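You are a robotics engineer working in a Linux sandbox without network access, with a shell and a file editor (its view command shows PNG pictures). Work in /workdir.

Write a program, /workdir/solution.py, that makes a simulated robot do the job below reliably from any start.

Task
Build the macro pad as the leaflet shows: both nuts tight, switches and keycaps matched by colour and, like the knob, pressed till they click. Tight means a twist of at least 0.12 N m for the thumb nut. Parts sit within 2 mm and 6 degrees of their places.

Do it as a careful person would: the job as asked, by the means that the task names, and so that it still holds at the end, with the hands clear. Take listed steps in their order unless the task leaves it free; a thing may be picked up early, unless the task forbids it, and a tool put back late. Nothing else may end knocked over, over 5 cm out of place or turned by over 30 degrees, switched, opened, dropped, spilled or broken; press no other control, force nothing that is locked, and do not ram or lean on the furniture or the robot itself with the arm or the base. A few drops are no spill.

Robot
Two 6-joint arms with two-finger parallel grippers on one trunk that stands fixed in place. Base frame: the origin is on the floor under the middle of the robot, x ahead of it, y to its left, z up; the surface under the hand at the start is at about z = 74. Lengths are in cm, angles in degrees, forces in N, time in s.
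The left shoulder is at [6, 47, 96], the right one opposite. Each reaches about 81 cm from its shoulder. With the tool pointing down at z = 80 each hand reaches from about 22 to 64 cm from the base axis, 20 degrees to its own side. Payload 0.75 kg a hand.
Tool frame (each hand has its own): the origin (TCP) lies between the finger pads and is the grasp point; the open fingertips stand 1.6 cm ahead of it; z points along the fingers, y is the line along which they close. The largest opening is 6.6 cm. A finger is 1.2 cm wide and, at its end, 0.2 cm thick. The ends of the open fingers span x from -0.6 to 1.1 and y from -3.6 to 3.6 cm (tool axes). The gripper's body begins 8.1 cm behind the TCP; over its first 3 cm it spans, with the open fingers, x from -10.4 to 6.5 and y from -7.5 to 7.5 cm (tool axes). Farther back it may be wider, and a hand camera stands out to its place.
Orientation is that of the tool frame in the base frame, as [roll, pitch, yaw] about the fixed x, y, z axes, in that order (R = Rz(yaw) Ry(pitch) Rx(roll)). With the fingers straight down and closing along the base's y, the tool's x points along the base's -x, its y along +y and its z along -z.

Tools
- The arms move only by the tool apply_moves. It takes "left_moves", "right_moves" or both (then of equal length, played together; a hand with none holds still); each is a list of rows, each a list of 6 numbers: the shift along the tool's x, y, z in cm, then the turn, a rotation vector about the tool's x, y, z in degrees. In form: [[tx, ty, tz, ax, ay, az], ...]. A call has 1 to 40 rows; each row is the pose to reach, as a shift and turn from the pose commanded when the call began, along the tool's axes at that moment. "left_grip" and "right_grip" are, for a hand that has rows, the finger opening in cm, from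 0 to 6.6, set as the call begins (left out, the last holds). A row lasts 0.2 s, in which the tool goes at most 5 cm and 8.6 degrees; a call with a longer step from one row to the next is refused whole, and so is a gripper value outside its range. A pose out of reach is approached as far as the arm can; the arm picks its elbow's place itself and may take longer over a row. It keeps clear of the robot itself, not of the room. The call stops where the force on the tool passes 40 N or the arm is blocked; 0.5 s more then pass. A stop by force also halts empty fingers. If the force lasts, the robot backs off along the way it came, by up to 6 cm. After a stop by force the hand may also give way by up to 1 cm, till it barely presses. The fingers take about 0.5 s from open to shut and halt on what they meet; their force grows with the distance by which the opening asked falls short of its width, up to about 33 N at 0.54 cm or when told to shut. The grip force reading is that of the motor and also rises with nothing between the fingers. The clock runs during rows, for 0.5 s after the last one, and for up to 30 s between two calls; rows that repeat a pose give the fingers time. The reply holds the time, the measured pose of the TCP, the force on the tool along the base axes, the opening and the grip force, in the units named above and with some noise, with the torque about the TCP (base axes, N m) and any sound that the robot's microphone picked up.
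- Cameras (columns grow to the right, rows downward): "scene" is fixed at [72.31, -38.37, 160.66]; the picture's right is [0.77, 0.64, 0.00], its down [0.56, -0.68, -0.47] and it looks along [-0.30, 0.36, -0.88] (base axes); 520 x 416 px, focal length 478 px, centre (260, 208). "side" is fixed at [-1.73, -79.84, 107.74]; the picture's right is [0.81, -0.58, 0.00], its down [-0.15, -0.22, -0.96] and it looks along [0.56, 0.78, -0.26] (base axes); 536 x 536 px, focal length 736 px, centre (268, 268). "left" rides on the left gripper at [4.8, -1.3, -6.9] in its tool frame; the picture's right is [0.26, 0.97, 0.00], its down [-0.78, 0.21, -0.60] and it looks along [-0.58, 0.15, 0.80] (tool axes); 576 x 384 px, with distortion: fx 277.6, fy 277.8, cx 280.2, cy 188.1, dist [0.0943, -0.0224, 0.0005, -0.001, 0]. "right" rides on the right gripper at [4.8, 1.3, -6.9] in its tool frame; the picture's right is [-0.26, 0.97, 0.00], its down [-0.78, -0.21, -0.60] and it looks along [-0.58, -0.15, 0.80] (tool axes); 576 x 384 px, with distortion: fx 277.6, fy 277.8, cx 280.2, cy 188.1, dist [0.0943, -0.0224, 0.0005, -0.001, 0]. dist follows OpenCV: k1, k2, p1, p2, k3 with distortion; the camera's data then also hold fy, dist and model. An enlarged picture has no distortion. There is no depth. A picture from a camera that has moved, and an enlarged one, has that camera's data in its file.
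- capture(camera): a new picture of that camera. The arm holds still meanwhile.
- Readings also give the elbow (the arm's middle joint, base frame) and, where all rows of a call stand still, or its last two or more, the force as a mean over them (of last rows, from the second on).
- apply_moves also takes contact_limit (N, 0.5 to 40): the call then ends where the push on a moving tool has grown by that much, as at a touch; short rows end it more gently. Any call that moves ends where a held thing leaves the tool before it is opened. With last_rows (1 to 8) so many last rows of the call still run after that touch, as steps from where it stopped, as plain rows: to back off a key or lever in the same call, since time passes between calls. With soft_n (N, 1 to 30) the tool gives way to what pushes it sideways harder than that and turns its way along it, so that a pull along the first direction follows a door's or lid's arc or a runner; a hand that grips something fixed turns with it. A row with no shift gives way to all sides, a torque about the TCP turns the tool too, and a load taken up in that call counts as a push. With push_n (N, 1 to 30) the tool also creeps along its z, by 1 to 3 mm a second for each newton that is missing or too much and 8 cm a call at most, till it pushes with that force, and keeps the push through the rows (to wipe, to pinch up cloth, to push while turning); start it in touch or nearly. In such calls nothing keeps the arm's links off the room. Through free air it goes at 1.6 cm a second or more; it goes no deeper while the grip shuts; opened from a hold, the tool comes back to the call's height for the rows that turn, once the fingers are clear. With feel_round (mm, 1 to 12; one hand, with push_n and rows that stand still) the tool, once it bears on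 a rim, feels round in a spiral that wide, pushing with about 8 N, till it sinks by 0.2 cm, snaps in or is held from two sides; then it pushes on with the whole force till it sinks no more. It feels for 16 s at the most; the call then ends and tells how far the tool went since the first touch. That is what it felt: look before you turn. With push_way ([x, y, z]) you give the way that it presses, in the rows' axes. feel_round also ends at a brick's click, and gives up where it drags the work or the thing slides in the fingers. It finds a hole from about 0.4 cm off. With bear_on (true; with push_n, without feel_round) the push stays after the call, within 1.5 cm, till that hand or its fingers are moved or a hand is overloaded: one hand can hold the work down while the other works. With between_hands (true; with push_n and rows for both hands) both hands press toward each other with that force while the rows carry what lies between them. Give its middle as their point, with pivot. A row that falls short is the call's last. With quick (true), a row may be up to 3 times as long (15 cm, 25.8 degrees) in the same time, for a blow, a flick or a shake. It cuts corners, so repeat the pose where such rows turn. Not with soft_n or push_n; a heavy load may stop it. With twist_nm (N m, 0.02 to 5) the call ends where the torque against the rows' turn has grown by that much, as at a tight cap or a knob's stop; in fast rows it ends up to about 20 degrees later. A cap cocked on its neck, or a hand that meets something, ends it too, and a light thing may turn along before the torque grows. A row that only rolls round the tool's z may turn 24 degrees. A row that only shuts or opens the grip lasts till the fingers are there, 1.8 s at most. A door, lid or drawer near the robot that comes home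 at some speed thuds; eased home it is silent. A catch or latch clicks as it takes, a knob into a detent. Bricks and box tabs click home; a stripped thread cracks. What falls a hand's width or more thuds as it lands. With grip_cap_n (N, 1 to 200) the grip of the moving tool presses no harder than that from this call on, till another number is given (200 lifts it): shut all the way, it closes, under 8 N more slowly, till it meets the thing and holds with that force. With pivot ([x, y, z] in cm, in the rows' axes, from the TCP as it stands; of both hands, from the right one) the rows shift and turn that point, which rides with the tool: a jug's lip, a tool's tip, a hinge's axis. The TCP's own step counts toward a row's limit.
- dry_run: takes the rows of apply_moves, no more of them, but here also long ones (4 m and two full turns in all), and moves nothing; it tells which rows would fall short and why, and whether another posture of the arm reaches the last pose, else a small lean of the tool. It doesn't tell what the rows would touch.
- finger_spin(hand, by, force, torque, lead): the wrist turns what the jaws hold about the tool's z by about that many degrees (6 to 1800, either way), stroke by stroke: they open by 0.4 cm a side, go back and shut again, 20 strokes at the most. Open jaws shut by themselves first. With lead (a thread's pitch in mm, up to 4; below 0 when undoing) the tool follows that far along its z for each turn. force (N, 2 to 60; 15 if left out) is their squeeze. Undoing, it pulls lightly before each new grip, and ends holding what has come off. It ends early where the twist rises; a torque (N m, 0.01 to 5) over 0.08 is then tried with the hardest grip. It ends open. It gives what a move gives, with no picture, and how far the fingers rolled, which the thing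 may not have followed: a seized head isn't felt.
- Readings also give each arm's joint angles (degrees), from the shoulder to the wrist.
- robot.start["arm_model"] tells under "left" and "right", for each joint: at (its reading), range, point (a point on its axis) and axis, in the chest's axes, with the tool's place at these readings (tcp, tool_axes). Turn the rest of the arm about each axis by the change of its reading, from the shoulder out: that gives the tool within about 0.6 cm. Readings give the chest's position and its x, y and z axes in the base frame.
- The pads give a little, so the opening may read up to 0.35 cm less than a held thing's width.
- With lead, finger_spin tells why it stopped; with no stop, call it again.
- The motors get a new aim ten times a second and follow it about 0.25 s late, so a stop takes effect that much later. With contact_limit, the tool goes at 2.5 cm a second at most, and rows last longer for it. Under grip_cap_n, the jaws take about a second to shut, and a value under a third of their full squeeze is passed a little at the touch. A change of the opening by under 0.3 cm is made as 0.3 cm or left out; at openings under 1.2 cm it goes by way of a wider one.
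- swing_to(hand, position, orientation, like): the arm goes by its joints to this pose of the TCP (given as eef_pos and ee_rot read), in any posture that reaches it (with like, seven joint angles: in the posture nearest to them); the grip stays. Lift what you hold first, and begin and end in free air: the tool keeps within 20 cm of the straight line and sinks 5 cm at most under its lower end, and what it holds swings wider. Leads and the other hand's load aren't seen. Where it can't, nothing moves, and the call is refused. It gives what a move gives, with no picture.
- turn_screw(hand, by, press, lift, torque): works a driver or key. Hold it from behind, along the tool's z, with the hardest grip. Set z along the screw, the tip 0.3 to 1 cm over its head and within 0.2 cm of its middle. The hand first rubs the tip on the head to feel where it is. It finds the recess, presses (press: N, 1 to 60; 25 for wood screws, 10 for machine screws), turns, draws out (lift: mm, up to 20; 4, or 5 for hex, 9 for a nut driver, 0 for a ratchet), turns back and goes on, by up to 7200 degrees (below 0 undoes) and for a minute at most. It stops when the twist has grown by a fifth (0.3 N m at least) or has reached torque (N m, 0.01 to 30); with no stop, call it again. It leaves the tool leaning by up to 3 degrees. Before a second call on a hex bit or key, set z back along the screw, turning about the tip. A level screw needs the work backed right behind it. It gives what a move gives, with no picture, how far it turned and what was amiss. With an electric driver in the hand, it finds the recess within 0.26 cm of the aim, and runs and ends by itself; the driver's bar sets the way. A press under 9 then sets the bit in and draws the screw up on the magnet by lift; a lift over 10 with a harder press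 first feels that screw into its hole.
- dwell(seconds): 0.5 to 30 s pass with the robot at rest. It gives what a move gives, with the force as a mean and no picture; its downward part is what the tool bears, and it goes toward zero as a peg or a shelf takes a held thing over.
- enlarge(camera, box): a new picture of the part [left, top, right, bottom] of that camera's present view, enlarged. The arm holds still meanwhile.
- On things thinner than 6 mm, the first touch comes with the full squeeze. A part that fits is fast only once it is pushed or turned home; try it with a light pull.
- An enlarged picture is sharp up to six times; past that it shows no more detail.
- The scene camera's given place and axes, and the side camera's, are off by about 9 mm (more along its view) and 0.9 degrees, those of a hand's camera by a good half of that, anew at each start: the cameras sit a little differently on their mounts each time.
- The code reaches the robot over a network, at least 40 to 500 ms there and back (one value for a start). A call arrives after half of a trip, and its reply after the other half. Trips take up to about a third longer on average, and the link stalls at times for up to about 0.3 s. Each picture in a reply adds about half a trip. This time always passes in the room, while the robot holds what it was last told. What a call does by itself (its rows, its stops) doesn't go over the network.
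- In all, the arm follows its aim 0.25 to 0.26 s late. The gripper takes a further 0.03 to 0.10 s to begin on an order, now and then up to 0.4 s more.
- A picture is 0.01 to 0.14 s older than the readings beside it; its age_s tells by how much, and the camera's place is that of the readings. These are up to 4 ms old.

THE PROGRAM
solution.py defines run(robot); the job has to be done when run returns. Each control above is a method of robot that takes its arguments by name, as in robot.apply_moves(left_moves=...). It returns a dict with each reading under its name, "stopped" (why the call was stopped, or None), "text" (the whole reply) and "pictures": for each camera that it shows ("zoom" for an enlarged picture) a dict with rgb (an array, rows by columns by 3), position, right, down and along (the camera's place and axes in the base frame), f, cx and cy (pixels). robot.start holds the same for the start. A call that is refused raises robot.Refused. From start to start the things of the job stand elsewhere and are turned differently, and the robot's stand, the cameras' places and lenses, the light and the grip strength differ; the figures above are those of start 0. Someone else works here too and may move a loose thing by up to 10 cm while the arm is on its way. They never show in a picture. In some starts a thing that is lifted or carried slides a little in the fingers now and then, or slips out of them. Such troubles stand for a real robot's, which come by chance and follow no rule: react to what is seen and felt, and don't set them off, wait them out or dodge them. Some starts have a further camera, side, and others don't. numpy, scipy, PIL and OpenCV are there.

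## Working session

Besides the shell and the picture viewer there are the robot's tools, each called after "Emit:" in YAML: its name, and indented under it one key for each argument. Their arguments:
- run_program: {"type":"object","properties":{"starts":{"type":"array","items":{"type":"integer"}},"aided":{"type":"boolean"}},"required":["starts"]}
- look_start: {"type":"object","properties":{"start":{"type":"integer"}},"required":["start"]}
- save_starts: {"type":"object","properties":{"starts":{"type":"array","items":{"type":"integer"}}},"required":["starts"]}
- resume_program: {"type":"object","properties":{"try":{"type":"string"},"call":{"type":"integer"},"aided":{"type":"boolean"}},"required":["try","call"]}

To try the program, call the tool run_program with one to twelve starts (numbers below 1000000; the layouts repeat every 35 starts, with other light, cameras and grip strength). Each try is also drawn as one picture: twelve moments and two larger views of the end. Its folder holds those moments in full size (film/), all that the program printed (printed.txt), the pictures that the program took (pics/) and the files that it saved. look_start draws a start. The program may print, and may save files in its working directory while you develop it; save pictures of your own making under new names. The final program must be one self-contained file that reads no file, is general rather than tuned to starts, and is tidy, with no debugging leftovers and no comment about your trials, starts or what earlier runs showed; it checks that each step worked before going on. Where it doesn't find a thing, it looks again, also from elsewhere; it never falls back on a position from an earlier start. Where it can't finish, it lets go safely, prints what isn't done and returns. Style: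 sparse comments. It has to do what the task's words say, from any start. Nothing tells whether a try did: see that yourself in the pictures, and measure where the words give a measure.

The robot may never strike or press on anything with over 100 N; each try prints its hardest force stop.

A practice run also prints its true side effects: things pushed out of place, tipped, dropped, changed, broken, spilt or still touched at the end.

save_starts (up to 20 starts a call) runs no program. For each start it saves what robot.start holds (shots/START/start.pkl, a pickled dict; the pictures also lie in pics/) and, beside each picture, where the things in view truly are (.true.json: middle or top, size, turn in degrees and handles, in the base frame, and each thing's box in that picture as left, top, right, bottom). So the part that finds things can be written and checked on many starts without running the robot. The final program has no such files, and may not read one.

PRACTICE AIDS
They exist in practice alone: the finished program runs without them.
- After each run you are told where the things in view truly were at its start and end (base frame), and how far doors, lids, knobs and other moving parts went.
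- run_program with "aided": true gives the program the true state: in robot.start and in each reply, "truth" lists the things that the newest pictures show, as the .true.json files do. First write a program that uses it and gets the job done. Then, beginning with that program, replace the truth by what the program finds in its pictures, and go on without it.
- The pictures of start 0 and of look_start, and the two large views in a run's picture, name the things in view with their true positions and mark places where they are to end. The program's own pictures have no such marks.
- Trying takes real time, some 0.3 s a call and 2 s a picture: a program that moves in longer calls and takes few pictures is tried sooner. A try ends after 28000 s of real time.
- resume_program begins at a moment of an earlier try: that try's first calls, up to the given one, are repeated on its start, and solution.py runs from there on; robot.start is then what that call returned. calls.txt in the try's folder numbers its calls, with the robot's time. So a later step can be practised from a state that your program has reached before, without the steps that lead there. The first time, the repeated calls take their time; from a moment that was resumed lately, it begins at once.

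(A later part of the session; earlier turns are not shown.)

```bash
cd /workdir && cat src/e_world.py src/f_move.py src/g_find.py
```

```text
# ---------------------------------------------------------------- where things are, and how the arms err

RESTING, PROPPED = np.array([5, 5, 0.03, 0.2, 0.2, 60]), np.array([5, 5, 2, 15, 15, 60])
ERRORS = np.r_[[2.5] * 6, [0.5] * 3, [0.5] * 3, [0.5] * 3]
ROUND = ('nut', 'knob')
LARGE = ('case', 'board', 'plate')


class Thing:
    def __init__(self, kind, pose, colour=None, spread=RESTING):
        self.kind, self.pose, self.colour = kind, pose, colour
        self.rest, self.spread, self.shape, self.score = pose, spread, SHAPES[kind], 0.0
        self.tints = []

    def __str__(self):
        return f'{self.colour} {self.kind}' if self.colour else self.kind

    @property
    def place(self):
        return self.pose[:3, 3]

    @property
    def spot(self):
        return planar(self.place)

    @property
    def half(self):
        return -self.shape.points[:, :2].min(0)

    @property
    def top(self):
        return apply(self.pose, self.shape.points)[:, 2].max()

    def margin(self, spots):
        return margin(spots, self.spot, np.exp(1j * np.radians(yaw_of(self.pose))), self.half)

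    def rim(self):
        ring = oblong(*self.half[[0, 0, 1, 1]] * (-1, 1, -1, 1), 0)
        count = int(self.half.max()) + 1
        return planar(apply(self.pose, np.linspace(ring, np.roll(ring, 1, 0), count, endpoint=False))).ravel()


class View(Picture):
    """An enlarged picture of a hand camera, of the given width in cm about a point."""

    def __init__(self, arm, point=None, width=None, box=None):
        if box is None:
            lens = arm.lens
            x, y, z = apply(inv(arm.tool() @ arm.mount()), point)
            square_radius = min((x * x + y * y) / z ** 2, 2)
            bulge = 1 + lens['dist'][0] * square_radius + lens['dist'][1] * square_radius ** 2
            whole = np.array(lens['rgb'].shape[1::-1])
            size = whole * np.clip(lens['f'] * width / z / whole[0], 1 / 6, 1)
            centre = lens['f'] * bulge * np.array([x, y]) / z + (lens['cx'], lens['cy'])
            corner = np.clip(centre - size / 2, 0, whole - size)
            box = np.r_[corner, corner + size]
        super().__init__(arm.call('enlarge', camera=arm.hand, box=[int(v) for v in box])['pictures']['zoom'])
        self.arm, self.q, self.opening = arm, arm.joints(), float(arm.reading('width'))
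        self.blockers = [(finger_shape(self.opening, 0.06), inv(arm.mount()))]

    def camera(self):
        return self.arm.tool(self.q) @ self.arm.mount()

    def local(self, pose):
        return inv(self.camera()) @ pose

    def ground(self, pixel, height=TABLE):
        camera = self.camera()
        ray = self.ray(pixel) @ camera[:3, :3].T
        return camera[:3, 3] + ray * (height - camera[2, 3]) / np.minimum(ray[..., 2:], -0.05)


class World:
    """Fits the arms' errors and the things' poses to all sightings at once."""

    def __init__(self, arms):
        self.arms, self.sightings = arms, []

    def note(self, view, thing, found):
        """A thing of None stands for the fingers of the hand that took the view."""
        noise = np.diag(np.square([0.025, 0.025, 0.025, 0.1, 0.1, 0.1]))
        sight = found.pose[:3, 3] @ found.pose[:3, :3]
        small = thing is not None and thing.kind not in LARGE
        noise[:3, :3] += np.outer(sight, sight) * (0.012 if small else 0.003) ** 2
        if small:
            noise[3:, 3:] += np.diag(np.square([1, 1, 500 if thing.kind in ROUND else 0.5]))
        weight = np.linalg.solve(np.eye(6) + found.info @ noise, found.info)
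        self.sightings.append((view.arm, view.q, thing, found.pose, weight))

    def move(self, thing, pose):
        """The thing is at a new pose; its earlier sightings stay with a copy."""
        former = copy.copy(thing)
        self.sightings = [(*s[:2], former, *s[3:]) if s[2] is thing else s for s in self.sightings]
        thing.pose = thing.rest = pose if thing.spread is PROPPED else flat(*pose[:2, 3], thing.rest[2, 3], yaw_of(pose))

    def update(self, view, thing, found):
        """Add a sighting. If it does not agree with the earlier ones, the thing has moved."""
        self.note(view, thing, found)
        self.adjust()
        miss = gap(view.local(thing.pose), found.pose)
        if miss @ self.sightings[-1][4] @ miss > 25:
            self.sightings.pop()
            self.move(thing, view.camera() @ found.pose)
            self.note(view, thing, found)
            self.adjust(3)

    def adjust(self, rounds=2):
        things = list({id(s[2]): s[2] for s in self.sightings if s[2] is not None}.values())
        slots = {id(thing): 30 + 6 * k for k, thing in enumerate(things)}
        stiff = 1 / np.concatenate([ERRORS, ERRORS, *(thing.spread for thing in things)]) ** 2
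        for _ in range(rounds):
            H = np.diag(stiff)
            push = stiff * np.concatenate([-arm.errors for arm in self.arms] + [gap(t.pose, t.rest) for t in things])
            for arm, q, thing, seen, weight in self.sightings:
                J, columns = np.zeros((6, 15)), 15 * self.arms.index(arm) + np.arange(15)
                due = inv(arm.mount())
                if thing is not None:
                    frames = arm.chain(q + arm.bend(q))
                    due = due @ inv(frames[-1]) @ thing.pose
                    J[:, :6] = -arm.rates(frames, thing.pose)
                    J[:, 6:9] = J[:, :6] @ loads(q)
                    J, columns = np.c_[J, np.eye(6)], np.r_[columns, slots[id(thing)] + np.arange(6)]
                back = due[:3, :3].T
                J[:3, 9:12] = J[3:, 12:15] = -back
                J[:3, 12:15] = -back @ np.radians(np.cross(np.eye(3), due[:3, 3])).T
                miss = gap(due, seen)
                weight = weight / (1 + miss @ weight @ miss / 25) ** 0.75
                H[np.ix_(columns, columns)] += J.T @ weight @ J
                push[columns] += J.T @ weight @ miss
            change = np.linalg.solve(H, push)
            for k, arm in enumerate(self.arms):
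                arm.errors = arm.errors + change[15 * k:15 * k + 15]
            for thing in things:
                thing.pose = thing.pose @ step(change[slots[id(thing)]:][:6])


# ---------------------------------------------------------------- moving about

BODY = np.array([(x, y, -7.5) for x in (-2.8, 2.8) for y in (-7.6, 0, 7.6)]
                + [(x, y, z) for x, z in ((-12.2, -11), (-10.8, -8), (5.5, -6.5), (6.5, -8.1)) for y in (-2.5, 2.5)])
STAND_X, STAND_Z = 17.0, 84.0
LEAFLET_SLOPE, LEAFLET_TOP = 0.42, 103.0


def finger_points(opening):
    return np.array([(PAD_X - 0.07 * h + x * (0.5 + 0.28 * h), side * (opening / 2 + y * (0.18 + 0.45 * h)), TIP_Z - h)
                     for side in (-1, 1) for h in (0, 0.6, 1.2, 2.2, 4) for x in (-1, 0, 1) for y in (0, 1)])


class Mover:
    def __init__(self, robot):
        self.state = dict(robot.start)
        self.arms = self.builder, self.helper = Arm(robot, self.state, 'left'), Arm(robot, self.state, 'right')
        self.world = World(self.arms)
        self.loose, self.hints = [], []
        self.pad = self.tray = self.held = self.holder = self.missing = None
        self.leaflet, self.stage, self.nuts = 56.0, 0, [None, None]

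    def things(self):
        return self.loose + [self.pad] * (self.pad is not None)

    def overreach(self, pose):
        """How far the hand's body would stand in the leaflet."""
        x, _, z = apply(pose, BODY).T
        return (x + 1 - self.leaflet - LEAFLET_SLOPE * (z - TABLE) - 3 * np.maximum(z - LEAFLET_TOP, 0)).max()

    def usable(self, arm, pose):
        q = arm.solve(pose)
        if q is None or q[2] < 36 or abs(q[5]) > 160 or self.overreach(pose) > 0:
            return False
        x, _, z = apply(pose, BODY).T
        return not np.any((x < STAND_X) & (z < STAND_Z)) and z.min() > TABLE + 1.5

    def room(self, pose, opening, but=None):
        """The least distance between the hand and the things."""
        points = apply(pose, np.r_[finger_points(opening), BODY])
        near = [t for t in self.things() if t is not but and t.margin(planar(points)).min() < 1.5]
        return min([t.shape.distance(apply(inv(t.pose), points)).min() for t in near] + [1.5])

    def level(self, poses):
        """The height of the TCP at which the hand and its load pass over everything along these poses."""
        points = np.r_[finger_points(6.6 * (self.held is None))[::5], BODY]
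        if self.held is not None:
            points = np.r_[points, apply(self.held.grasp, oblong(*self.held.half[[0, 0, 1, 1]] * (-1, 1, -1, 1), 0))]
        points = np.array([apply(pose, points) - (0, 0, pose[2, 3]) for pose in poses])
        skyline = np.full(points.shape[:2], TABLE + (1.7 if self.held else 4.0))
        for thing in self.things():
            skyline = np.maximum(skyline, thing.top * (thing.margin(planar(points)) < 3))
        return (skyline + 1.1 - points[..., 2]).max()

    def travel(self, arm, goal, grip=None):
        """Up, across and down to a pose, with the other arm out of the way."""
        for other in self.arms:
            if other is not arm and not other.parked:
                self.park(other)
        arm.parked = False
        self.cross(arm, goal, grip)

    def park(self, arm):
        self.cross(arm, downward((26, np.sign(arm.shoulder[1]) * 40, 98)))
        arm.parked = True

    def cross(self, arm, goal, grip=None):
        start, first, last = arm.tool(), arm.joints(), arm.solve(goal)
        if last is None:
            raise Trouble(f'the {arm.hand} hand cannot reach {goal[:3, 3].round(1)}')
        level = self.level([arm.tool(q) for q in np.linspace(first, last, 30)])
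        rise, sink = (max(level - pose[2, 3], 0) for pose in (start, goal))
        up = arm.line(start, lifted(start, rise)) if rise > 0.3 else [first]
        down = arm.line(lifted(goal, sink), goal) if sink > 0.3 else [last]
        marks = [arm.tool(q) for q in np.linspace(up[-1], down[0], 9)]
        hops = np.array([gap(a, b) for a, b in zip(marks, marks[1:])])
        need = 8 * max(np.linalg.norm(hops[:, :3], axis=1).max() / 3, np.linalg.norm(hops[:, 3:], axis=1).max() / 6)
        allowed, across = max(self.overreach(marks[0]), self.overreach(marks[-1]), 0), []
        for share in easing(need):
            q = up[-1] + (down[0] - up[-1]) * share
            pose = arm.tool(q)
            pose[2, 3] = marks[0][2, 3] + (marks[-1][2, 3] - marks[0][2, 3]) * share
            pose[0, 3] -= max(self.overreach(pose) - allowed, 0)
            mended = arm.solve(pose)
            across.append(q if mended is None else mended)
        self.check(arm.follow(up + across + down, grip=grip))

    def check(self, reply):
        if reply['stopped']:
            raise Trouble(reply['stopped'])

    def view_from_above(self, arm, point, distance, yaw=0.0, **framing):
        """A view as steep as the arm can manage; None if it cannot get one."""
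        for slant in range(12, 60, 4):
            pose = arm.vantage(point, distance, yaw, slant)
            if self.usable(arm, pose):
                self.travel(arm, pose, None if self.held else 6.6)
                return View(arm, point, **framing)
        return None


# ---------------------------------------------------------------- finding the parts

COLOURS = {'red': (0.81, -0.07), 'orange': (0.42, -0.6), 'yellow': (0.08, -0.78), 'green': (-0.57, -0.43),
           'blue': (-0.54, 0.41), 'purple': (0.3, 0.61), 'pink': (0.31, 0.18)}
LILAC = np.array([0.085, 0.25])
STOCK = {'switch': 7, 'cap': 7, 'nut': 2, 'knob': 1}
PAINTED = {kind: np.vstack([square(half, z, cut=half * cut) for half, z in rings for cut in (0.3, 0.6, 0.9)])
           for kind, rings in (('switch', ((0.45, 1.15), (0.53, 1.15), (0.65, 1.03), (0.72, 0.9))),
                               ('cap', ((0.3, 1.15), (0.55, 1.15), (0.76, 0.95), (0.82, 0.7))))}
SURVEYS = ([(x, y) for k, y in enumerate((-30, -12, 6, 24, 42)) for x in (26, 38.5, 51, 63)[::1 - 2 * (k % 2)]],
           [(x, y) for k, y in enumerate((33, 15, -3, -21, -39)) for x in (23, 33, 45, 57, 66)[::1 - 2 * (k % 2)]])
GRID = np.stack([*np.mgrid[16:74:0.25, -44:56:0.25], np.full((232, 400), TABLE)], -1)


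def tone(rgb):
    """Red and blue against green, whatever the brightness."""
    level = np.log(np.float32(rgb) + 8)
    return level[..., ::2] - level[..., 1:2]


def tones(view, pose, points):
    pixels = view.project(apply(pose, points))
    return tone(view.read(pixels[None], view.rgb)[0]) - view.arm.white


def tint_of(view, kind, pose):
    """Judged by the bright and vivid spots: glare washes out some, and shaded ones take on the table's colour."""
    points = apply(pose, PAINTED[kind])
    shown = ~hidden(points, [(SHAPES[kind], pose), *view.blockers], 0.06)
    rgb = view.read(view.project(points[shown if shown.sum() > 9 else ...])[None], view.rgb)[0]
    samples = tone(rgb) - view.arm.white
    return np.average(samples, 0, (np.maximum(samples @ unit(np.median(samples, 0)), 0.001) * (rgb.max(1) + 1.0)) ** 4)


def unlikeness(tint, colour):
    ratio = np.log(planar(tint) / planar(COLOURS[colour]) + 1e-6)
    return np.hypot(0.35 * ratio.real, ratio.imag)


def agreement(view, kind, pose):
    """How well the colours of the board or the plate lie as they should; about 1 at best."""
    if kind == 'board':
        marks = [(np.vstack([oblong(-x, x, -y, y, 0.5) for x in (0.1, 2.6, 5) for y in (0.3, 0.6)]), 'green', 1),
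                 (np.vstack([oblong(-x, x, -y, y, 0.5) for x, y in ((6, 1), (6, 2), (1, 3.3), (4.5, 3.3))]), 'green', -1),
                 (circle(0.5, 1.17, ENCODER, 8), 'green', -0.7)]
    else:
        marks = [(square(0.9, 0.5, at, 0.9 * 0.6), colour, 1 / 7) for colour, at in SEATS.items()]
    return sum(weight * np.clip(tones(view, pose, points) @ unit(COLOURS[colour]) / 0.2, 0, 1).mean()
               for points, colour, weight in marks)


def mosaic(views):
    """The table from above: its tones and brightness, and where it has been seen."""
    shade, light, best = np.zeros(GRID.shape[:2] + (2,)), np.zeros(GRID.shape[:2]), np.ones(GRID.shape[:2])
    for view in views:
        pixels = view.project(apply(inv(view.camera()), GRID))
        outward = np.abs(2 * pixels / view.size - 1).max(-1)
        rgb, use = view.read(pixels, cv2.blur(view.rgb, (3, 3))), outward < best
        shade[use], light[use], best[use] = tone(rgb[use]) - view.arm.white, rgb[use].mean(-1), outward[use]
    return shade, light, best < 1


def patches(kind, views, limit):
    """Places where the colour of a large part covers about its area, the likeliest first."""
    shade, light, seen = mosaic(views)
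    red, blue = shade[..., 0], shade[..., 1]
    framed = cv2.dilate(np.uint8((red < -0.15) & (blue > 0.15)), np.ones((65, 65))) > 0
    mask, area = {'case': ((blue > 0.1) & (red > 0) & (red < 0.3), 110),
                  'board': ((red < -0.1) & (blue < -0.12), 48),
                  'plate': ((np.hypot(red, blue) < 0.08) & (light > 0.9 * np.median(light[seen])) & framed, 45)}[kind]
    mask = np.float32(mask & seen & (GRID[..., 0] < limit))
    distance = np.hypot(*np.mgrid[-12:12.1:0.25, -12:12.1:0.25])
    inner, outer = (cv2.filter2D(mask, -1, np.float32(np.clip((r - distance) / 3, 0, 1)), borderType=0) / 16 / area
                    for r in (9, 12))
    merit = np.minimum(inner, 2 - inner) - (outer - inner)
    places = []
    for _ in range(4):
        best = GRID[np.unravel_index(np.argmax(merit), merit.shape)]
        merit[np.linalg.norm(GRID - best, axis=-1) < 8] = -9
        places.append(best)
    return places


def end_for_end(view, shape, pose):
    """How much better a part fits when turned by half a turn."""
    this, other = (fit(view, shape, pose @ flat(0, 0, 0, angle), [0.001] * 6, 0.05, spacing=1.5).score for angle in (0, 180))
    return other - this


def blobs(view):
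    """Pixels where something of a small part's size differs from its surroundings."""
    shrink = view.f / norm(view.ground(view.c) - view.camera()[:3, 3]) / 8
    lab = cv2.resize(view.lab, None, fx=1 / shrink, fy=1 / shrink, interpolation=cv2.INTER_AREA)
    coded = np.clip(lab * (2, 1.5, 1.5) + (0, 128, 128), 0, 255).astype(np.uint8)
    odd = np.linalg.norm((coded - cv2.medianBlur(coded, 37).astype(np.float32)) / (2.5, 1.5, 1.5), axis=2)
    odd = cv2.GaussianBlur(np.minimum(odd, 25), (0, 0), 4)
    rows, columns = np.nonzero((odd >= cv2.dilate(odd, np.ones((9, 9)))) & (odd > 9))
    pixels = (np.c_[columns, rows] + 0.5) * shrink - 0.5
    return pixels[view.inside(pixels, 8 * shrink)]


def identify(view, point, radius):
    """The kind of small part that fits best when stood near a point, and the fit."""
    fits = {}
    for kind in STOCK:
        poses = [view.local(flat(*point, yaw)) for yaw in ((0,) if kind in ROUND else range(0, 90, 15))]
        found = search(view, SHAPES[kind], poses, radius, (0.5, 0.5, 0.25, 1, 1, 10), 0.06, 2)[0]
        seen = apply(found.pose, SHAPES[kind].points)
        shown = view.inside(view.project(seen)) & ~hidden(seen, view.blockers)
        found.score *= min(1, shown.mean() / 0.8)
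        fits[kind] = found
    return max(fits.items(), key=lambda item: item[1].score)


class Finder(Mover):
    def find_fingers(self, arm):
        """Learn how the camera sits on the hand."""
        for opening in (5.0, 2.0):
            arm.stay(opening, 4)
            view, pose = View(arm, apply(arm.tool(), (PAD_X, 0, 0.7)), opening + 3.5), inv(arm.mount())
            view.blockers = []
            poses = [frame(pose[:3, 3] * depth, pose) for depth in np.linspace(0.85, 1.15, 7)]
            found = search(view, finger_shape(view.opening), poses if opening > 3 else [pose],
                           1.5 if opening > 3 else 0.3, (0.5, 0.5, 0.5, 0.6, 0.6, 0.6), 0.07)[0]
            if found.score > 0.6:
                self.world.note(view, None, found)
                self.world.adjust(3)

    def survey(self, spots, yaw=0.0):
        views = [self.view_from_above(self.builder if y > -1 else self.helper, np.array([x, y, TABLE]), 37, yaw,
                                      box=(184, 0, 376, 128)) for x, y in spots]
        return [view for view in views if view is not None]

    def sight(self, view, thing, radius, turns=(0,), depths=(1,), shifts=(0,), blockers=()):
        """Fit a large part near where it is thought to be."""
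        poses = [view.local(frame((shift.real, shift.imag, 0)) @ thing.pose @ flat(0, 0, 0, angle))
                 for shift in shifts for angle in turns]
        poses = [frame(pose[:3, 3] * depth, pose) for pose in poses for depth in depths]
        spread = (2, 2, 2, 12, 12, 8) if thing.spread is PROPPED or len(depths) > 1 else (1, 1, 0.3, 1, 1, 5)
        grain = 0.2 if len(poses) > 9 else 0.1
        fits = search(view, thing.shape, poses, radius, spread, grain, 3 + len(poses) // 12, blockers)
        if len(turns) > 9 and thing.kind != 'case':
            fits += [fit(view, thing.shape, f.pose @ flat(0, 0, 0, 180), spread, 0.3, blockers) for f in fits]
        found = max(fits, key=lambda f: f.score + (0 if thing.kind == 'case' else 0.4 * agreement(view, thing.kind, f.pose)))
        found = fit(view, thing.shape, found.pose, spread, 0.15, blockers, spacing=3)
        if len(turns) > 9 and thing.kind == 'case' and end_for_end(view, thing.shape, found.pose) > 0:
            found = fit(view, thing.shape, found.pose @ flat(0, 0, 0, 180), spread, 0.15, blockers, spacing=3)
        return found if found.score > 0.52 and found.count > 150 else None

    def seek(self, thing, distance=0.0):
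        """Search all round for a large part, within some distance of where it was."""
        shifts = (0,) if distance == 0 else np.r_[0, distance * 0.75 * np.exp(2j * np.pi * np.arange(6) / 6)]
        if thing.spread is PROPPED:
            self.world.move(thing, flat(*thing.place[:2], TABLE + 1))
        for arm, yaw in ((self.builder, 0), (self.builder, -50), (self.helper, 0)):
            view = self.view_from_above(arm, thing.place, 36, yaw, width=28 + 1.6 * distance)
            found = view and self.sight(view, thing, 4.5, range(0, 180, 9), (1,) if distance else (0.93, 1, 1.07), shifts)
            if found:
                self.world.move(thing, view.camera() @ found.pose)
                self.world.note(view, thing, found)
                self.world.adjust(4)
                return True
            if distance == 0:
                break
        return False

    def circle_round(self, arm, thing, angles):
        """Look at a large part from several sides: this calibrates the arm and tells the part's ends apart."""
        fits = []
        for angle, distance in angles:
            view = self.view_from_above(arm, thing.place, distance, arm.bearing(thing.place) + angle, width=23)
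            found = view and self.sight(view, thing, 4.0, (-6, 0, 6), (0.95, 1, 1.05))
            if found:
                self.world.note(view, thing, found)
                self.world.adjust(4)
                fits.append((view, found))
        if fits and thing.kind == 'case':
            if sum(end_for_end(view, thing.shape, found.pose) for view, found in fits) > 0:
                self.world.move(thing, thing.pose @ flat(0, 0, 0, 180))
            floor = np.vstack([circle(1.8, FLOOR, (x, 0)) for x in (-3, 0, 3)])
            arm.white = arm.white + np.median([tones(v, f.pose, floor) for v, f in fits], (0, 1)) - LILAC
        return bool(fits)

    def find_large(self, kind, views):
        for attempt in range(2):
            for place in patches(kind, views, 66 if kind == 'case' else self.leaflet - 1.5):
                thing = Thing(kind, frame(place + (0, 0, kind != 'case')), spread=RESTING if kind == 'case' else PROPPED)
                if self.seek(thing) and self.circle_round(self.builder, thing, ((-45, 26), (45, 26))):
                    return thing
            views = self.survey(SURVEYS[1 - attempt], 25)
        raise Trouble(f'the {kind} is not to be found')

    def find_leaflet(self, views):
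        shade, light, seen = mosaic(views)
        paper = seen & (np.linalg.norm(shade, axis=-1) < 0.06) & (light > 50)
        rows = np.flatnonzero(cv2.blur(np.float32(paper), (120, 3), borderType=0).max(1) > 0.6)
        rows = rows[GRID[rows, 0, 0] > 52]
        self.leaflet = GRID[rows[0], 0, 0] if len(rows) else 62.0

    def printed(self, view, point):
        """Whether something seen near the leaflet is only a picture on it."""
        ring = tones(view, view.local(frame(point)), circle(2.2, 0))
        usual = np.median(ring, 0)
        plain = np.mean(np.linalg.norm(ring - usual, axis=1) < 0.07) > 0.5
        return point[0] > self.leaflet - 0.5 and (not plain or not 0.07 < norm(usual) < 0.4 or usual[1] > 0.1)

    def enter(self, view, kind, found):
        """The small part that a fit shows, as a known or a new thing, with the fit turned to suit it."""
        pose, tint = view.camera() @ found.pose, tint_of(view, kind, found.pose) if kind in PAINTED else None
        near = [t for t in self.loose if t.kind not in LARGE and abs(t.spot - planar(pose[:3, 3])) < 1.6]
        same = (t for t in near if t.kind == kind and (tint is None or unlikeness(tint, t.colour) < 0.55))
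        thing = next(same, None) or Thing(kind, flat(*pose[:2, 3], TABLE, yaw_of(pose)))
        self.loose = [t for t in self.loose if t not in near] + [thing]
        thing.score = max(thing.score, found.score)
        if tint is not None:
            thing.tints.append(tint)
            thing.colour = min(COLOURS, key=lambda colour: unlikeness(np.mean(thing.tints, 0), colour))
        angle = yaw_of(thing.pose) - yaw_of(pose)
        return thing, found.turned(angle if kind in ROUND else 90 * round(angle / 90))

    def scan(self, views):
        for view in views:
            for pixel in blobs(view):
                point = view.ground(pixel, TABLE + 0.7) - (0, 0, 0.7)
                if any(t.kind in LARGE and t.margin(planar(point)) < 0.2 for t in self.things()) or self.printed(view, point):
                    continue
                kind, found = identify(view, point, 0.6)
                if found.score > 0.58:
                    self.world.note(view, *self.enter(view, kind, found))
        self.world.adjust(3)

    def find_all(self, again):
        if again:
            self.pad, self.loose = None, []
        for arm in self.arms:
            self.park(arm)
            self.find_fingers(arm)
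        views = self.survey(SURVEYS[0])
        self.pad = self.find_large('case', views)
        self.circle_round(self.helper, self.pad, ((-40, 36), (-60, 26), (20, 26)))
        self.find_leaflet(views)
        self.loose = [self.find_large(kind, views) for kind in ('plate', 'board')]
        self.tray = Thing('tray', flat(*self.loose[0].place[:2], TABLE, yaw_of(self.loose[0].pose)))
        self.scan(views)
        if any(len({t.colour or t for t in self.loose if t.kind == kind}) < count for kind, count in STOCK.items()):
            self.scan(self.survey(SURVEYS[1], 25))
```

```bash
cd /workdir && cat src/h_handle.py src/i_tow.py
```

```text
# ---------------------------------------------------------------- taking and putting down

# Height of the fingertips over a part's foot, and the opening that the jaws read on it.
HOLDS = {'switch': (0.6, 1.43), 'cap': (0.25, 1.73), 'nut': (0.35, 1.67), 'knob': (0.45, 1.8),
         'board': (0.1, 5.13), 'plate': (-0.1, 5.74)}
SPOTS = planar(np.mgrid[23:50:1.0, -16:45:1.0].reshape(2, -1).T)
REACH = 55.0


def tips(point, yaw=0.0, lean=0.0):
    return downward(point, yaw, lean) @ frame((-PAD_X, 0, -TIP_Z))


def backed(pose, distance):
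    return pose @ frame((0, 0, -distance))


def standoff(thing):
    return 7.0 if thing.kind in LARGE else 4.5


class Way:
    """How to take a thing: the tool's pose in the thing's frame, and where to put it if it cannot be fitted so."""

    def __init__(self, arm, thing, angle, skew, lean):
        low, self.width = HOLDS[thing.kind]
        slope = np.radians(lean)
        self.arm, self.angle, self.skew, self.lean, self.goal = arm, angle, skew, lean, None
        square_on = tips((0.35 * np.tan(slope), 0, max(low, 0.2 + 0.5 * abs(np.sin(slope))) if lean else low), 0, lean)
        self.local = flat(0, 0, 0, angle + skew) @ square_on
        self.grasp = inv(square_on) @ flat(0, 0, 0, -angle * (thing.kind in LARGE))
        self.opening = min(self.width + 1.4 + abs(skew) / 40, 6.6)


class Handler(Finder):
    def approachable(self, arm, pose, distance=4.5):
        return all(self.usable(arm, p) for p in (pose, backed(pose, distance), lifted(pose, 4)))

    def ways(self, thing):
        """All ways to take a thing, the best first."""
        angles = range(0, 360, 180 if thing.kind in LARGE else 15 if thing.kind in ROUND else 90)
        skews = (0, -12, 12, -24, 24) if thing.kind in PAINTED else (0,)
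        leans = (0, 14, -14, 28, -28) if thing.kind in LARGE else (0, 14, 28, 42)
        ways = []
        for arm, angle, skew, lean in itertools.product(self.arms, angles, skews, leans):
            way = Way(arm, thing, angle, skew, lean)
            pose = thing.pose @ way.local
            if arm.reach(thing.spot) < 76 and self.approachable(arm, pose, standoff(thing)):
                room = min(self.room(backed(pose, d), way.opening, thing) for d in (0, 1.5))
                if room < 0.3 and thing.kind not in LARGE:
                    way.opening -= 0.6
                    room = min(self.room(backed(pose, d), way.opening, thing) for d in (0, 1.5)) - 0.15
                way.cost = (abs(lean) / 14 + abs(skew) / 6 + abs(arm.solve(pose)[5]) / 90
                            + max(0.8 - room, 0) + 30 * max(0.15 - room, 0))
                ways.append(way)
        return sorted(ways, key=lambda way: way.cost)

    def placings(self, kind, grasp, seat):
        """Poses on the pad at which the builder can set a part that it holds so, the best first."""
        turns = range(0, 360, 360 if kind in LARGE else 30 if kind in ROUND else 90)
        options = []
        for angle in turns:
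            home = seat @ flat(0, 0, 0, angle)
            pose = self.pad.pose @ home @ inv(grasp)
            if self.approachable(self.builder, pose):
                crosswise = abs(pose[:3, 1] @ self.pad.pose[:3, 1])
                options.append((abs(self.builder.solve(pose)[5]) / 180 - 3 * crosswise * (kind != 'nut'), home))
        return [home for _, home in sorted(options, key=lambda option: option[0])]

    def direct(self, thing, way, seat):
        return (way.arm is self.builder and way.skew == 0 and (way.lean == 0 or thing.kind == 'board' and abs(way.lean) < 20)
                and bool(self.placings(thing.kind, way.grasp, seat)))

    def free_pose(self, arm, thing, grasp, seat=None, shunned=()):
        """A clear place on the table where this arm can put a thing and the builder can take it."""
        others = [t for t in self.things() + [self.tray, *shunned] if t is not thing]
        room = np.min([t.margin(SPOTS) for t in others], 0) - thing.half.min()
        cost = (0.1 * np.abs(SPOTS - thing.spot) + 2 * np.maximum(2.5 + np.ptp(thing.half) - room, 0)
                + 0.5 * np.maximum(self.builder.reach(SPOTS) - REACH + 4, 0))
        good = np.flatnonzero((room > 1.5) & (self.builder.reach(SPOTS) < REACH) & (SPOTS.real < self.leaflet - 9)
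                              & (arm.reach(SPOTS) < 57 + 20 * norm(grasp[2, :2])))
        trial, heading = copy.copy(thing), yaw_of(inv(grasp) @ DOWN)
        for k in good[np.argsort(cost[good])][:200]:
            point = (SPOTS[k].real, SPOTS[k].imag, TABLE)
            for angle in (0, -30, 30, -60, 60, -90, 90, -120, 120):
                trial.pose = flat(*point, arm.bearing(point) + angle - heading)
                if any(t.margin(trial.rim()).min() < 1.2 or trial.margin(t.spot) < 2.2 for t in others):
                    continue
                if self.approachable(arm, trial.pose @ inv(grasp)) and (seat is None or any(
                        self.direct(trial, way, seat) and self.approachable(self.builder, trial.pose @ way.local)
                        for way in (Way(self.builder, trial, angle, 0, 0) for angle in (0, 180)))):
                    return trial.pose
        return None

    def choose(self, thing, seat=None, shunned=()):
        """The best way to fit a part straight away, or else to bring it to a better place."""
        ways = self.ways(thing)
        for way in ways:
            if seat is not None and way.cost < ways[0].cost + 5 and self.direct(thing, way, seat):
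                return way
        tried = set()
        for way in ways:
            if (way.arm, way.lean) not in tried:
                tried.add((way.arm, way.lean))
                way.goal = self.free_pose(way.arm, thing, way.grasp, seat, shunned)
                if way.goal is not None:
                    return way
        raise Trouble(f'no way to take the {thing}')

    def follow_hints(self):
        """Look round the places where a part went missing or may have been covered."""
        while self.hints:
            spot = self.hints.pop()
            self.scan(self.survey([(spot.real + dx, spot.imag) for dx in (-5.5, 5.5)]))

    def locate(self, kind, colour=None):
        """A loose part of this kind and colour, searched for if none is known."""
        for stage in range(6):
            known = [t for t in self.loose if (t.kind, t.colour) == (kind, colour)]
            if known:
                return max(known, key=lambda t: t.score)
            if kind in LARGE:
                self.loose.append(self.find_large(kind, self.survey(SURVEYS[0])))
            elif stage == 0:
                self.follow_hints()
            else:
                self.scan(self.survey(SURVEYS[stage % 2], (0, 25, 0, -25, 40, -40)[stage]))
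        raise Trouble(f'no {colour or ""} {kind} is to be found')

    def confirm(self, arm, thing):
        """Look closely at a part below the hand; False if it is not where it was thought to be."""
        before, colour = thing.pose, thing.colour
        if thing.kind in LARGE:
            view = View(arm, thing.place, 20)
            found = self.sight(view, thing, 1.5, (-5, 0, 5))
            if found is None:
                if not self.seek(thing, 10):
                    self.loose.remove(thing)
                return False
        else:
            view = View(arm, thing.place + (0, 0, 0.7), 8)
            kind, found = identify(view, thing.place, 1.5)
            seen, found = self.enter(view, kind, found) if found.score > 0.55 else (None, None)
            if seen is not thing:
                self.loose = [t for t in self.loose if t is not thing]
                self.hints.append(thing.spot)
                return False
        self.world.move(thing, view.camera() @ found.pose)
        self.world.update(view, thing, found)
        shift = gap(before, thing.pose)
        return thing.colour == colour and norm(shift[:3]) < 1.2 and norm(shift[3:]) < 12

    def close_in(self, arm, pose, narrow):
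        """Bring the open fingers down to a grasp."""
        over = lifted(pose, 0.9 if narrow else 0.4)
        self.check(arm.follow(arm.line(arm.tool(), backed(over, 1.5)) + arm.line(backed(over, 1.5), over, 0.5)))
        arm.settle(over, side=0.12 if narrow else 0.25, height=0.35)
        if arm.sink(pose) > 0.25:
            raise Trouble('the fingers do not get down beside the part')

    def take(self, thing, way):
        arm = way.arm
        self.travel(arm, backed(thing.pose @ way.local, standoff(thing)), way.opening)
        if not self.confirm(arm, thing):
            return False
        pose = thing.pose @ way.local
        self.close_in(arm, pose, thing.kind in LARGE)
        arm.stay(0, 3)
        thing.grasp = way.grasp.copy()
        thing.grasp[::2, 3] = apply(inv(arm.tool()), thing.place)[::2]
        if abs(arm.reading('width') - way.width) > 0.22:
            arm.stay(way.opening, 2)
            arm.slide(backed(pose, 3))
            return False
        self.loose.remove(thing)
        self.held, self.holder = thing, arm
        self.check(arm.slide(lifted(arm.tool(), 3)))
        return True

    def gauge(self):
        """Measure how the held part lies in the fingers."""
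        arm, thing = self.holder, self.held
        view = View(arm, apply(arm.tool() @ thing.grasp, (0, 0, 0.5)), 22 if thing.kind in LARGE else 5)
        pose = inv(arm.mount()) @ thing.grasp
        found = fit(view, thing.shape, pose, (0.2, 0.03, 0.06, 1, 5, 2), 0.25)
        if found.score < 0.6 or norm(gap(pose, found.pose)[:3]) > 0.2:
            poses = [pose @ step((0, 0, 0, 0, angle, 0)) for angle in (0, -8, 8, -16, 16)]
            found = max(found, search(view, thing.shape, poses, 1.0, (0.5, 0.05, 0.5, 1, 8, 2), 0.05)[0], key=lambda f: f.score)
        if found.score < 0.42:
            raise Trouble(f'the {thing} lies askew in the fingers')
        thing.grasp = arm.mount() @ found.pose

    def let_go(self, play=0.8):
        arm, thing = self.holder, self.held
        arm.play([arm.joints()])
        arm.stay(arm.reading('width') + play + 0.15, 2)
        self.world.move(thing, arm.tool() @ thing.grasp)
        self.held = None
        self.check(arm.slide(backed(arm.tool(), 3.5), pace=1.0))

    def put_down(self, goal):
        arm, thing = self.holder, self.held
        self.travel(arm, lifted(goal @ inv(thing.grasp), 3))
        self.gauge()
        pose = goal @ inv(thing.grasp)
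        self.check(arm.slide(lifted(pose, 0.4), pace=1.0))
        arm.sink(lifted(pose, -0.15))
        self.loose.append(thing)
        self.let_go(1.2)

    def fetch(self, kind, colour, seat):
        """Get a part into the builder's hand so that it can be set on its seat."""
        for _ in range(8):
            thing = self.locate(kind, colour)
            way = self.choose(thing, seat)
            if self.take(thing, way):
                if way.goal is None:
                    return thing
                self.put_down(way.goal)
        raise Trouble(f'the {kind} cannot be got hold of')


# ---------------------------------------------------------------- bringing the case within reach

WHEELBASE, STRIDE = 13.2, 1.5
HEADINGS = np.exp(2j * np.pi * np.arange(16) / 16)
LANDMARKS = planar([*SEATS.values(), ENCODER, *STUDS])


def tow_paths(centre, axis, steps=14):
    """The case trails a stud like a trailer: its centre, axis and that stud by start, stud, heading and step."""
    end = np.array([-1, 1])[:, None]
    forward = axis[:, None, None] * end * np.ones(len(HEADINGS))
    hitch, track = centre[:, None, None] + STUDS[1][0] * forward, []
    for _ in range(steps):
        hitch = hitch + STRIDE * HEADINGS
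        forward = forward * np.exp(1j * STRIDE / WHEELBASE * (HEADINGS / forward).imag)
        track.append((hitch - STUDS[1][0] * forward, forward * end, hitch))
    return np.moveaxis(track, 0, -1)


class Tower(Handler):
    def shortfall(self, centre, axis):
        """How far the seats of a case so placed lie outside the builder's working area."""
        spots = np.asarray(centre)[..., None] + np.asarray(axis)[..., None] * LANDMARKS
        return np.max([self.builder.reach(spots) - REACH, 24 - spots.real, spots.real - self.leaflet + 8], (0, -1))

    def tow_plans(self):
        """First legs of the cheapest tows in one or two legs: the stud, its course, and the case's poses."""
        things, half = [self.tray, *self.loose], self.pad.half
        tolls = np.array([1000] + [{'plate': 1000, 'board': 25}.get(t.kind, 6) for t in self.loose])
        rims = [t.rim() if t.kind in (*LARGE, 'tray') else np.array([t.spot]) for t in things]
        start = np.array([self.pad.spot]), np.exp(1j * np.radians([yaw_of(self.pad.pose)]))
        needs = [min(margin(rim, *start, half).min() - 0.3, 1.2 if len(rim) > 1 else 2.3) for rim in rims]

        def leg(centre, axis, swept):
            centre, axis, hitch = tow_paths(centre, axis)
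            hit = np.stack([margin(rim, centre[..., None], axis[..., None], half).min(-1) < need
                            for rim, need in zip(rims, needs)], -1)
            swept = np.logical_or.accumulate(hit, 3) | swept[:, None, None, None]
            nose = centre.real + half[0] * np.abs(axis.real) + half[1] * np.abs(axis.imag)
            reach = np.min([np.maximum.accumulate(arm.reach(hitch), -1) for arm in self.arms], 0)
            pushed = np.maximum(-(HEADINGS[:, None] / (hitch - centre)).real * STUDS[1][0] - 0.4, 0)
            strain = 0.35 + 2 * pushed + 100 * (np.diff(nose, prepend=nose[..., :1]) > 0) * (nose > self.leaflet - 1)
            return centre, axis, hitch, swept, 4 + np.cumsum(strain + 100 * (reach > 69) + 100 * (hitch.real < 23), -1)

        def total(centre, axis, swept, cost):
            return cost + swept @ tolls + 15 * np.maximum(self.shortfall(centre, axis) + 0.5, 0)

        centre, axis, hitch, swept, cost = (a[0] for a in leg(*start, np.zeros((1, len(things)), bool)))
        best = total(centre, axis, swept, cost)
        onward = (cost + swept @ tolls < best.min()) & (np.arange(cost.shape[-1]) % 2 == 1)
        last = leg(centre[onward], axis[onward], swept[onward])
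        second = (total(*last[:2], last[3], last[4]) + cost[onward][:, None, None, None]).reshape(onward.sum(), cost.size)
        direct, slots = best.copy(), np.cumsum(onward).reshape(best.shape) - 1
        best[onward] = np.minimum(best[onward], second.min(1))
        for end, heading, k in zip(*np.unravel_index(np.argsort(best, None)[:60], best.shape)):
            track = list(zip(centre[end, heading, :k + 1], axis[end, heading, :k + 1]))
            if best[end, heading, k] < direct[end, heading, k]:
                slot = slots[end, heading, k]
                *choice, n = np.unravel_index(second[slot].argmin(), best.shape)
                track += zip(last[0][(slot, *choice)][:n + 1], last[1][(slot, *choice)][:n + 1])
            poses = [flat(c.real, c.imag, TABLE, np.degrees(np.angle(a))) for c, a in track]
            in_way = [t for t, hit in zip(things, swept[end, heading, k]) if hit]
            if self.tray not in in_way:
                yield end, HEADINGS[heading] * STRIDE * (k + 1), poses, in_way

    def pinches(self, end, course):
        """An arm and its tool's pose, in the pad's frame, that can pinch this stud and draw it along."""
        nut = self.nuts[end] is not None
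        foot = (DECK + 0.1 if self.stage > 1 else RIM + 0.1) + 0.3 * nut
        for lean, angle, arm in itertools.product((0, 15, 30, 42, 50), (0, -20, 20, -40, 40, -65, 65, -90, 90), self.arms):
            slope = np.radians(lean)
            point = apply(self.pad.pose, (*STUDS[end], foot + 0.2 + 0.5 * np.sin(slope)))
            pose = tips(point, arm.bearing(point) + angle, lean) @ frame((0, 0, 0.2 * np.sin(slope)))
            if self.room(pose, 3.0 if nut else 2.2) > 0.1 and all(
                    self.approachable(arm, frame((s.real, s.imag, 0)) @ pose) for s in course * np.linspace(0, 1, 4)):
                return arm, inv(self.pad.pose) @ pose, 3.0 if nut else 2.2
        return None

    def sight_pad(self, view, radius=1.0, turns=(0,), blockers=()):
        """Fit the pad anew; the latest look tells best where it is for the hand in this posture."""
        held = [(self.held.shape, inv(view.arm.mount()) @ self.held.grasp)] if self.held else []
        found = self.sight(view, self.pad, radius, turns, blockers=[*held, *blockers])
        if found:
            self.world.move(self.pad, view.camera() @ found.pose)
            self.world.update(view, self.pad, found)
        return found

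    def check_pad(self):
        view = self.view_from_above(self.builder, self.pad.place, 26, self.builder.bearing(self.pad.place), width=26)
        if not (view and self.sight_pad(view, 3.0, range(-16, 17, 8)) or self.seek(self.pad, 10) or self.seek(self.pad, 18)):
            raise Trouble('the case is not to be found')

    def tow(self, arm, local, opening, course, poses):
        self.travel(arm, backed(self.pad.pose @ local, 6), opening)
        before = self.pad.spot
        if not self.sight_pad(View(arm, self.pad.place + RIM * UP, 22), 2.0) or abs(self.pad.spot - before) > 1.5:
            return self.check_pad()
        self.close_in(arm, self.pad.pose @ local, False)
        arm.stay(0, 3)
        start = arm.tool()
        if arm.reading('width') > 0.2:
            arm.slide(frame((course.real, course.imag, 0)) @ start, pace=0.7, loaded=True)
            arm.play([arm.joints()])
        strides = round(abs(planar(arm.tool()[:3, 3] - start[:3, 3])) / STRIDE)
        arm.stay(opening + 0.6, 2)
        self.world.move(self.pad, [self.pad.pose, *poses][min(strides, len(poses))])
        self.check(arm.slide(backed(arm.tool(), 4)))
        self.check_pad()

    def bring_pad(self):
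        """Draw the case into the builder's working area, first clearing what lies in its way."""
        for _ in range(16):
            if self.shortfall(self.pad.spot, np.exp(1j * np.radians(yaw_of(self.pad.pose)))) < 1.2:
                return
            for end, course, poses, in_way in self.tow_plans():
                pinch = self.pinches(end, course)
                if pinch:
                    break
            else:
                raise Trouble('the case cannot be drawn within reach')
            if not in_way:
                self.tow(*pinch, course, poses)
                continue
            way = self.choose(in_way[0], shunned=[Thing('case', pose) for pose in poses])
            if self.take(in_way[0], way):
                self.put_down(way.goal)
            else:
                self.follow_hints()
        raise Trouble('the case does not come within reach')
```

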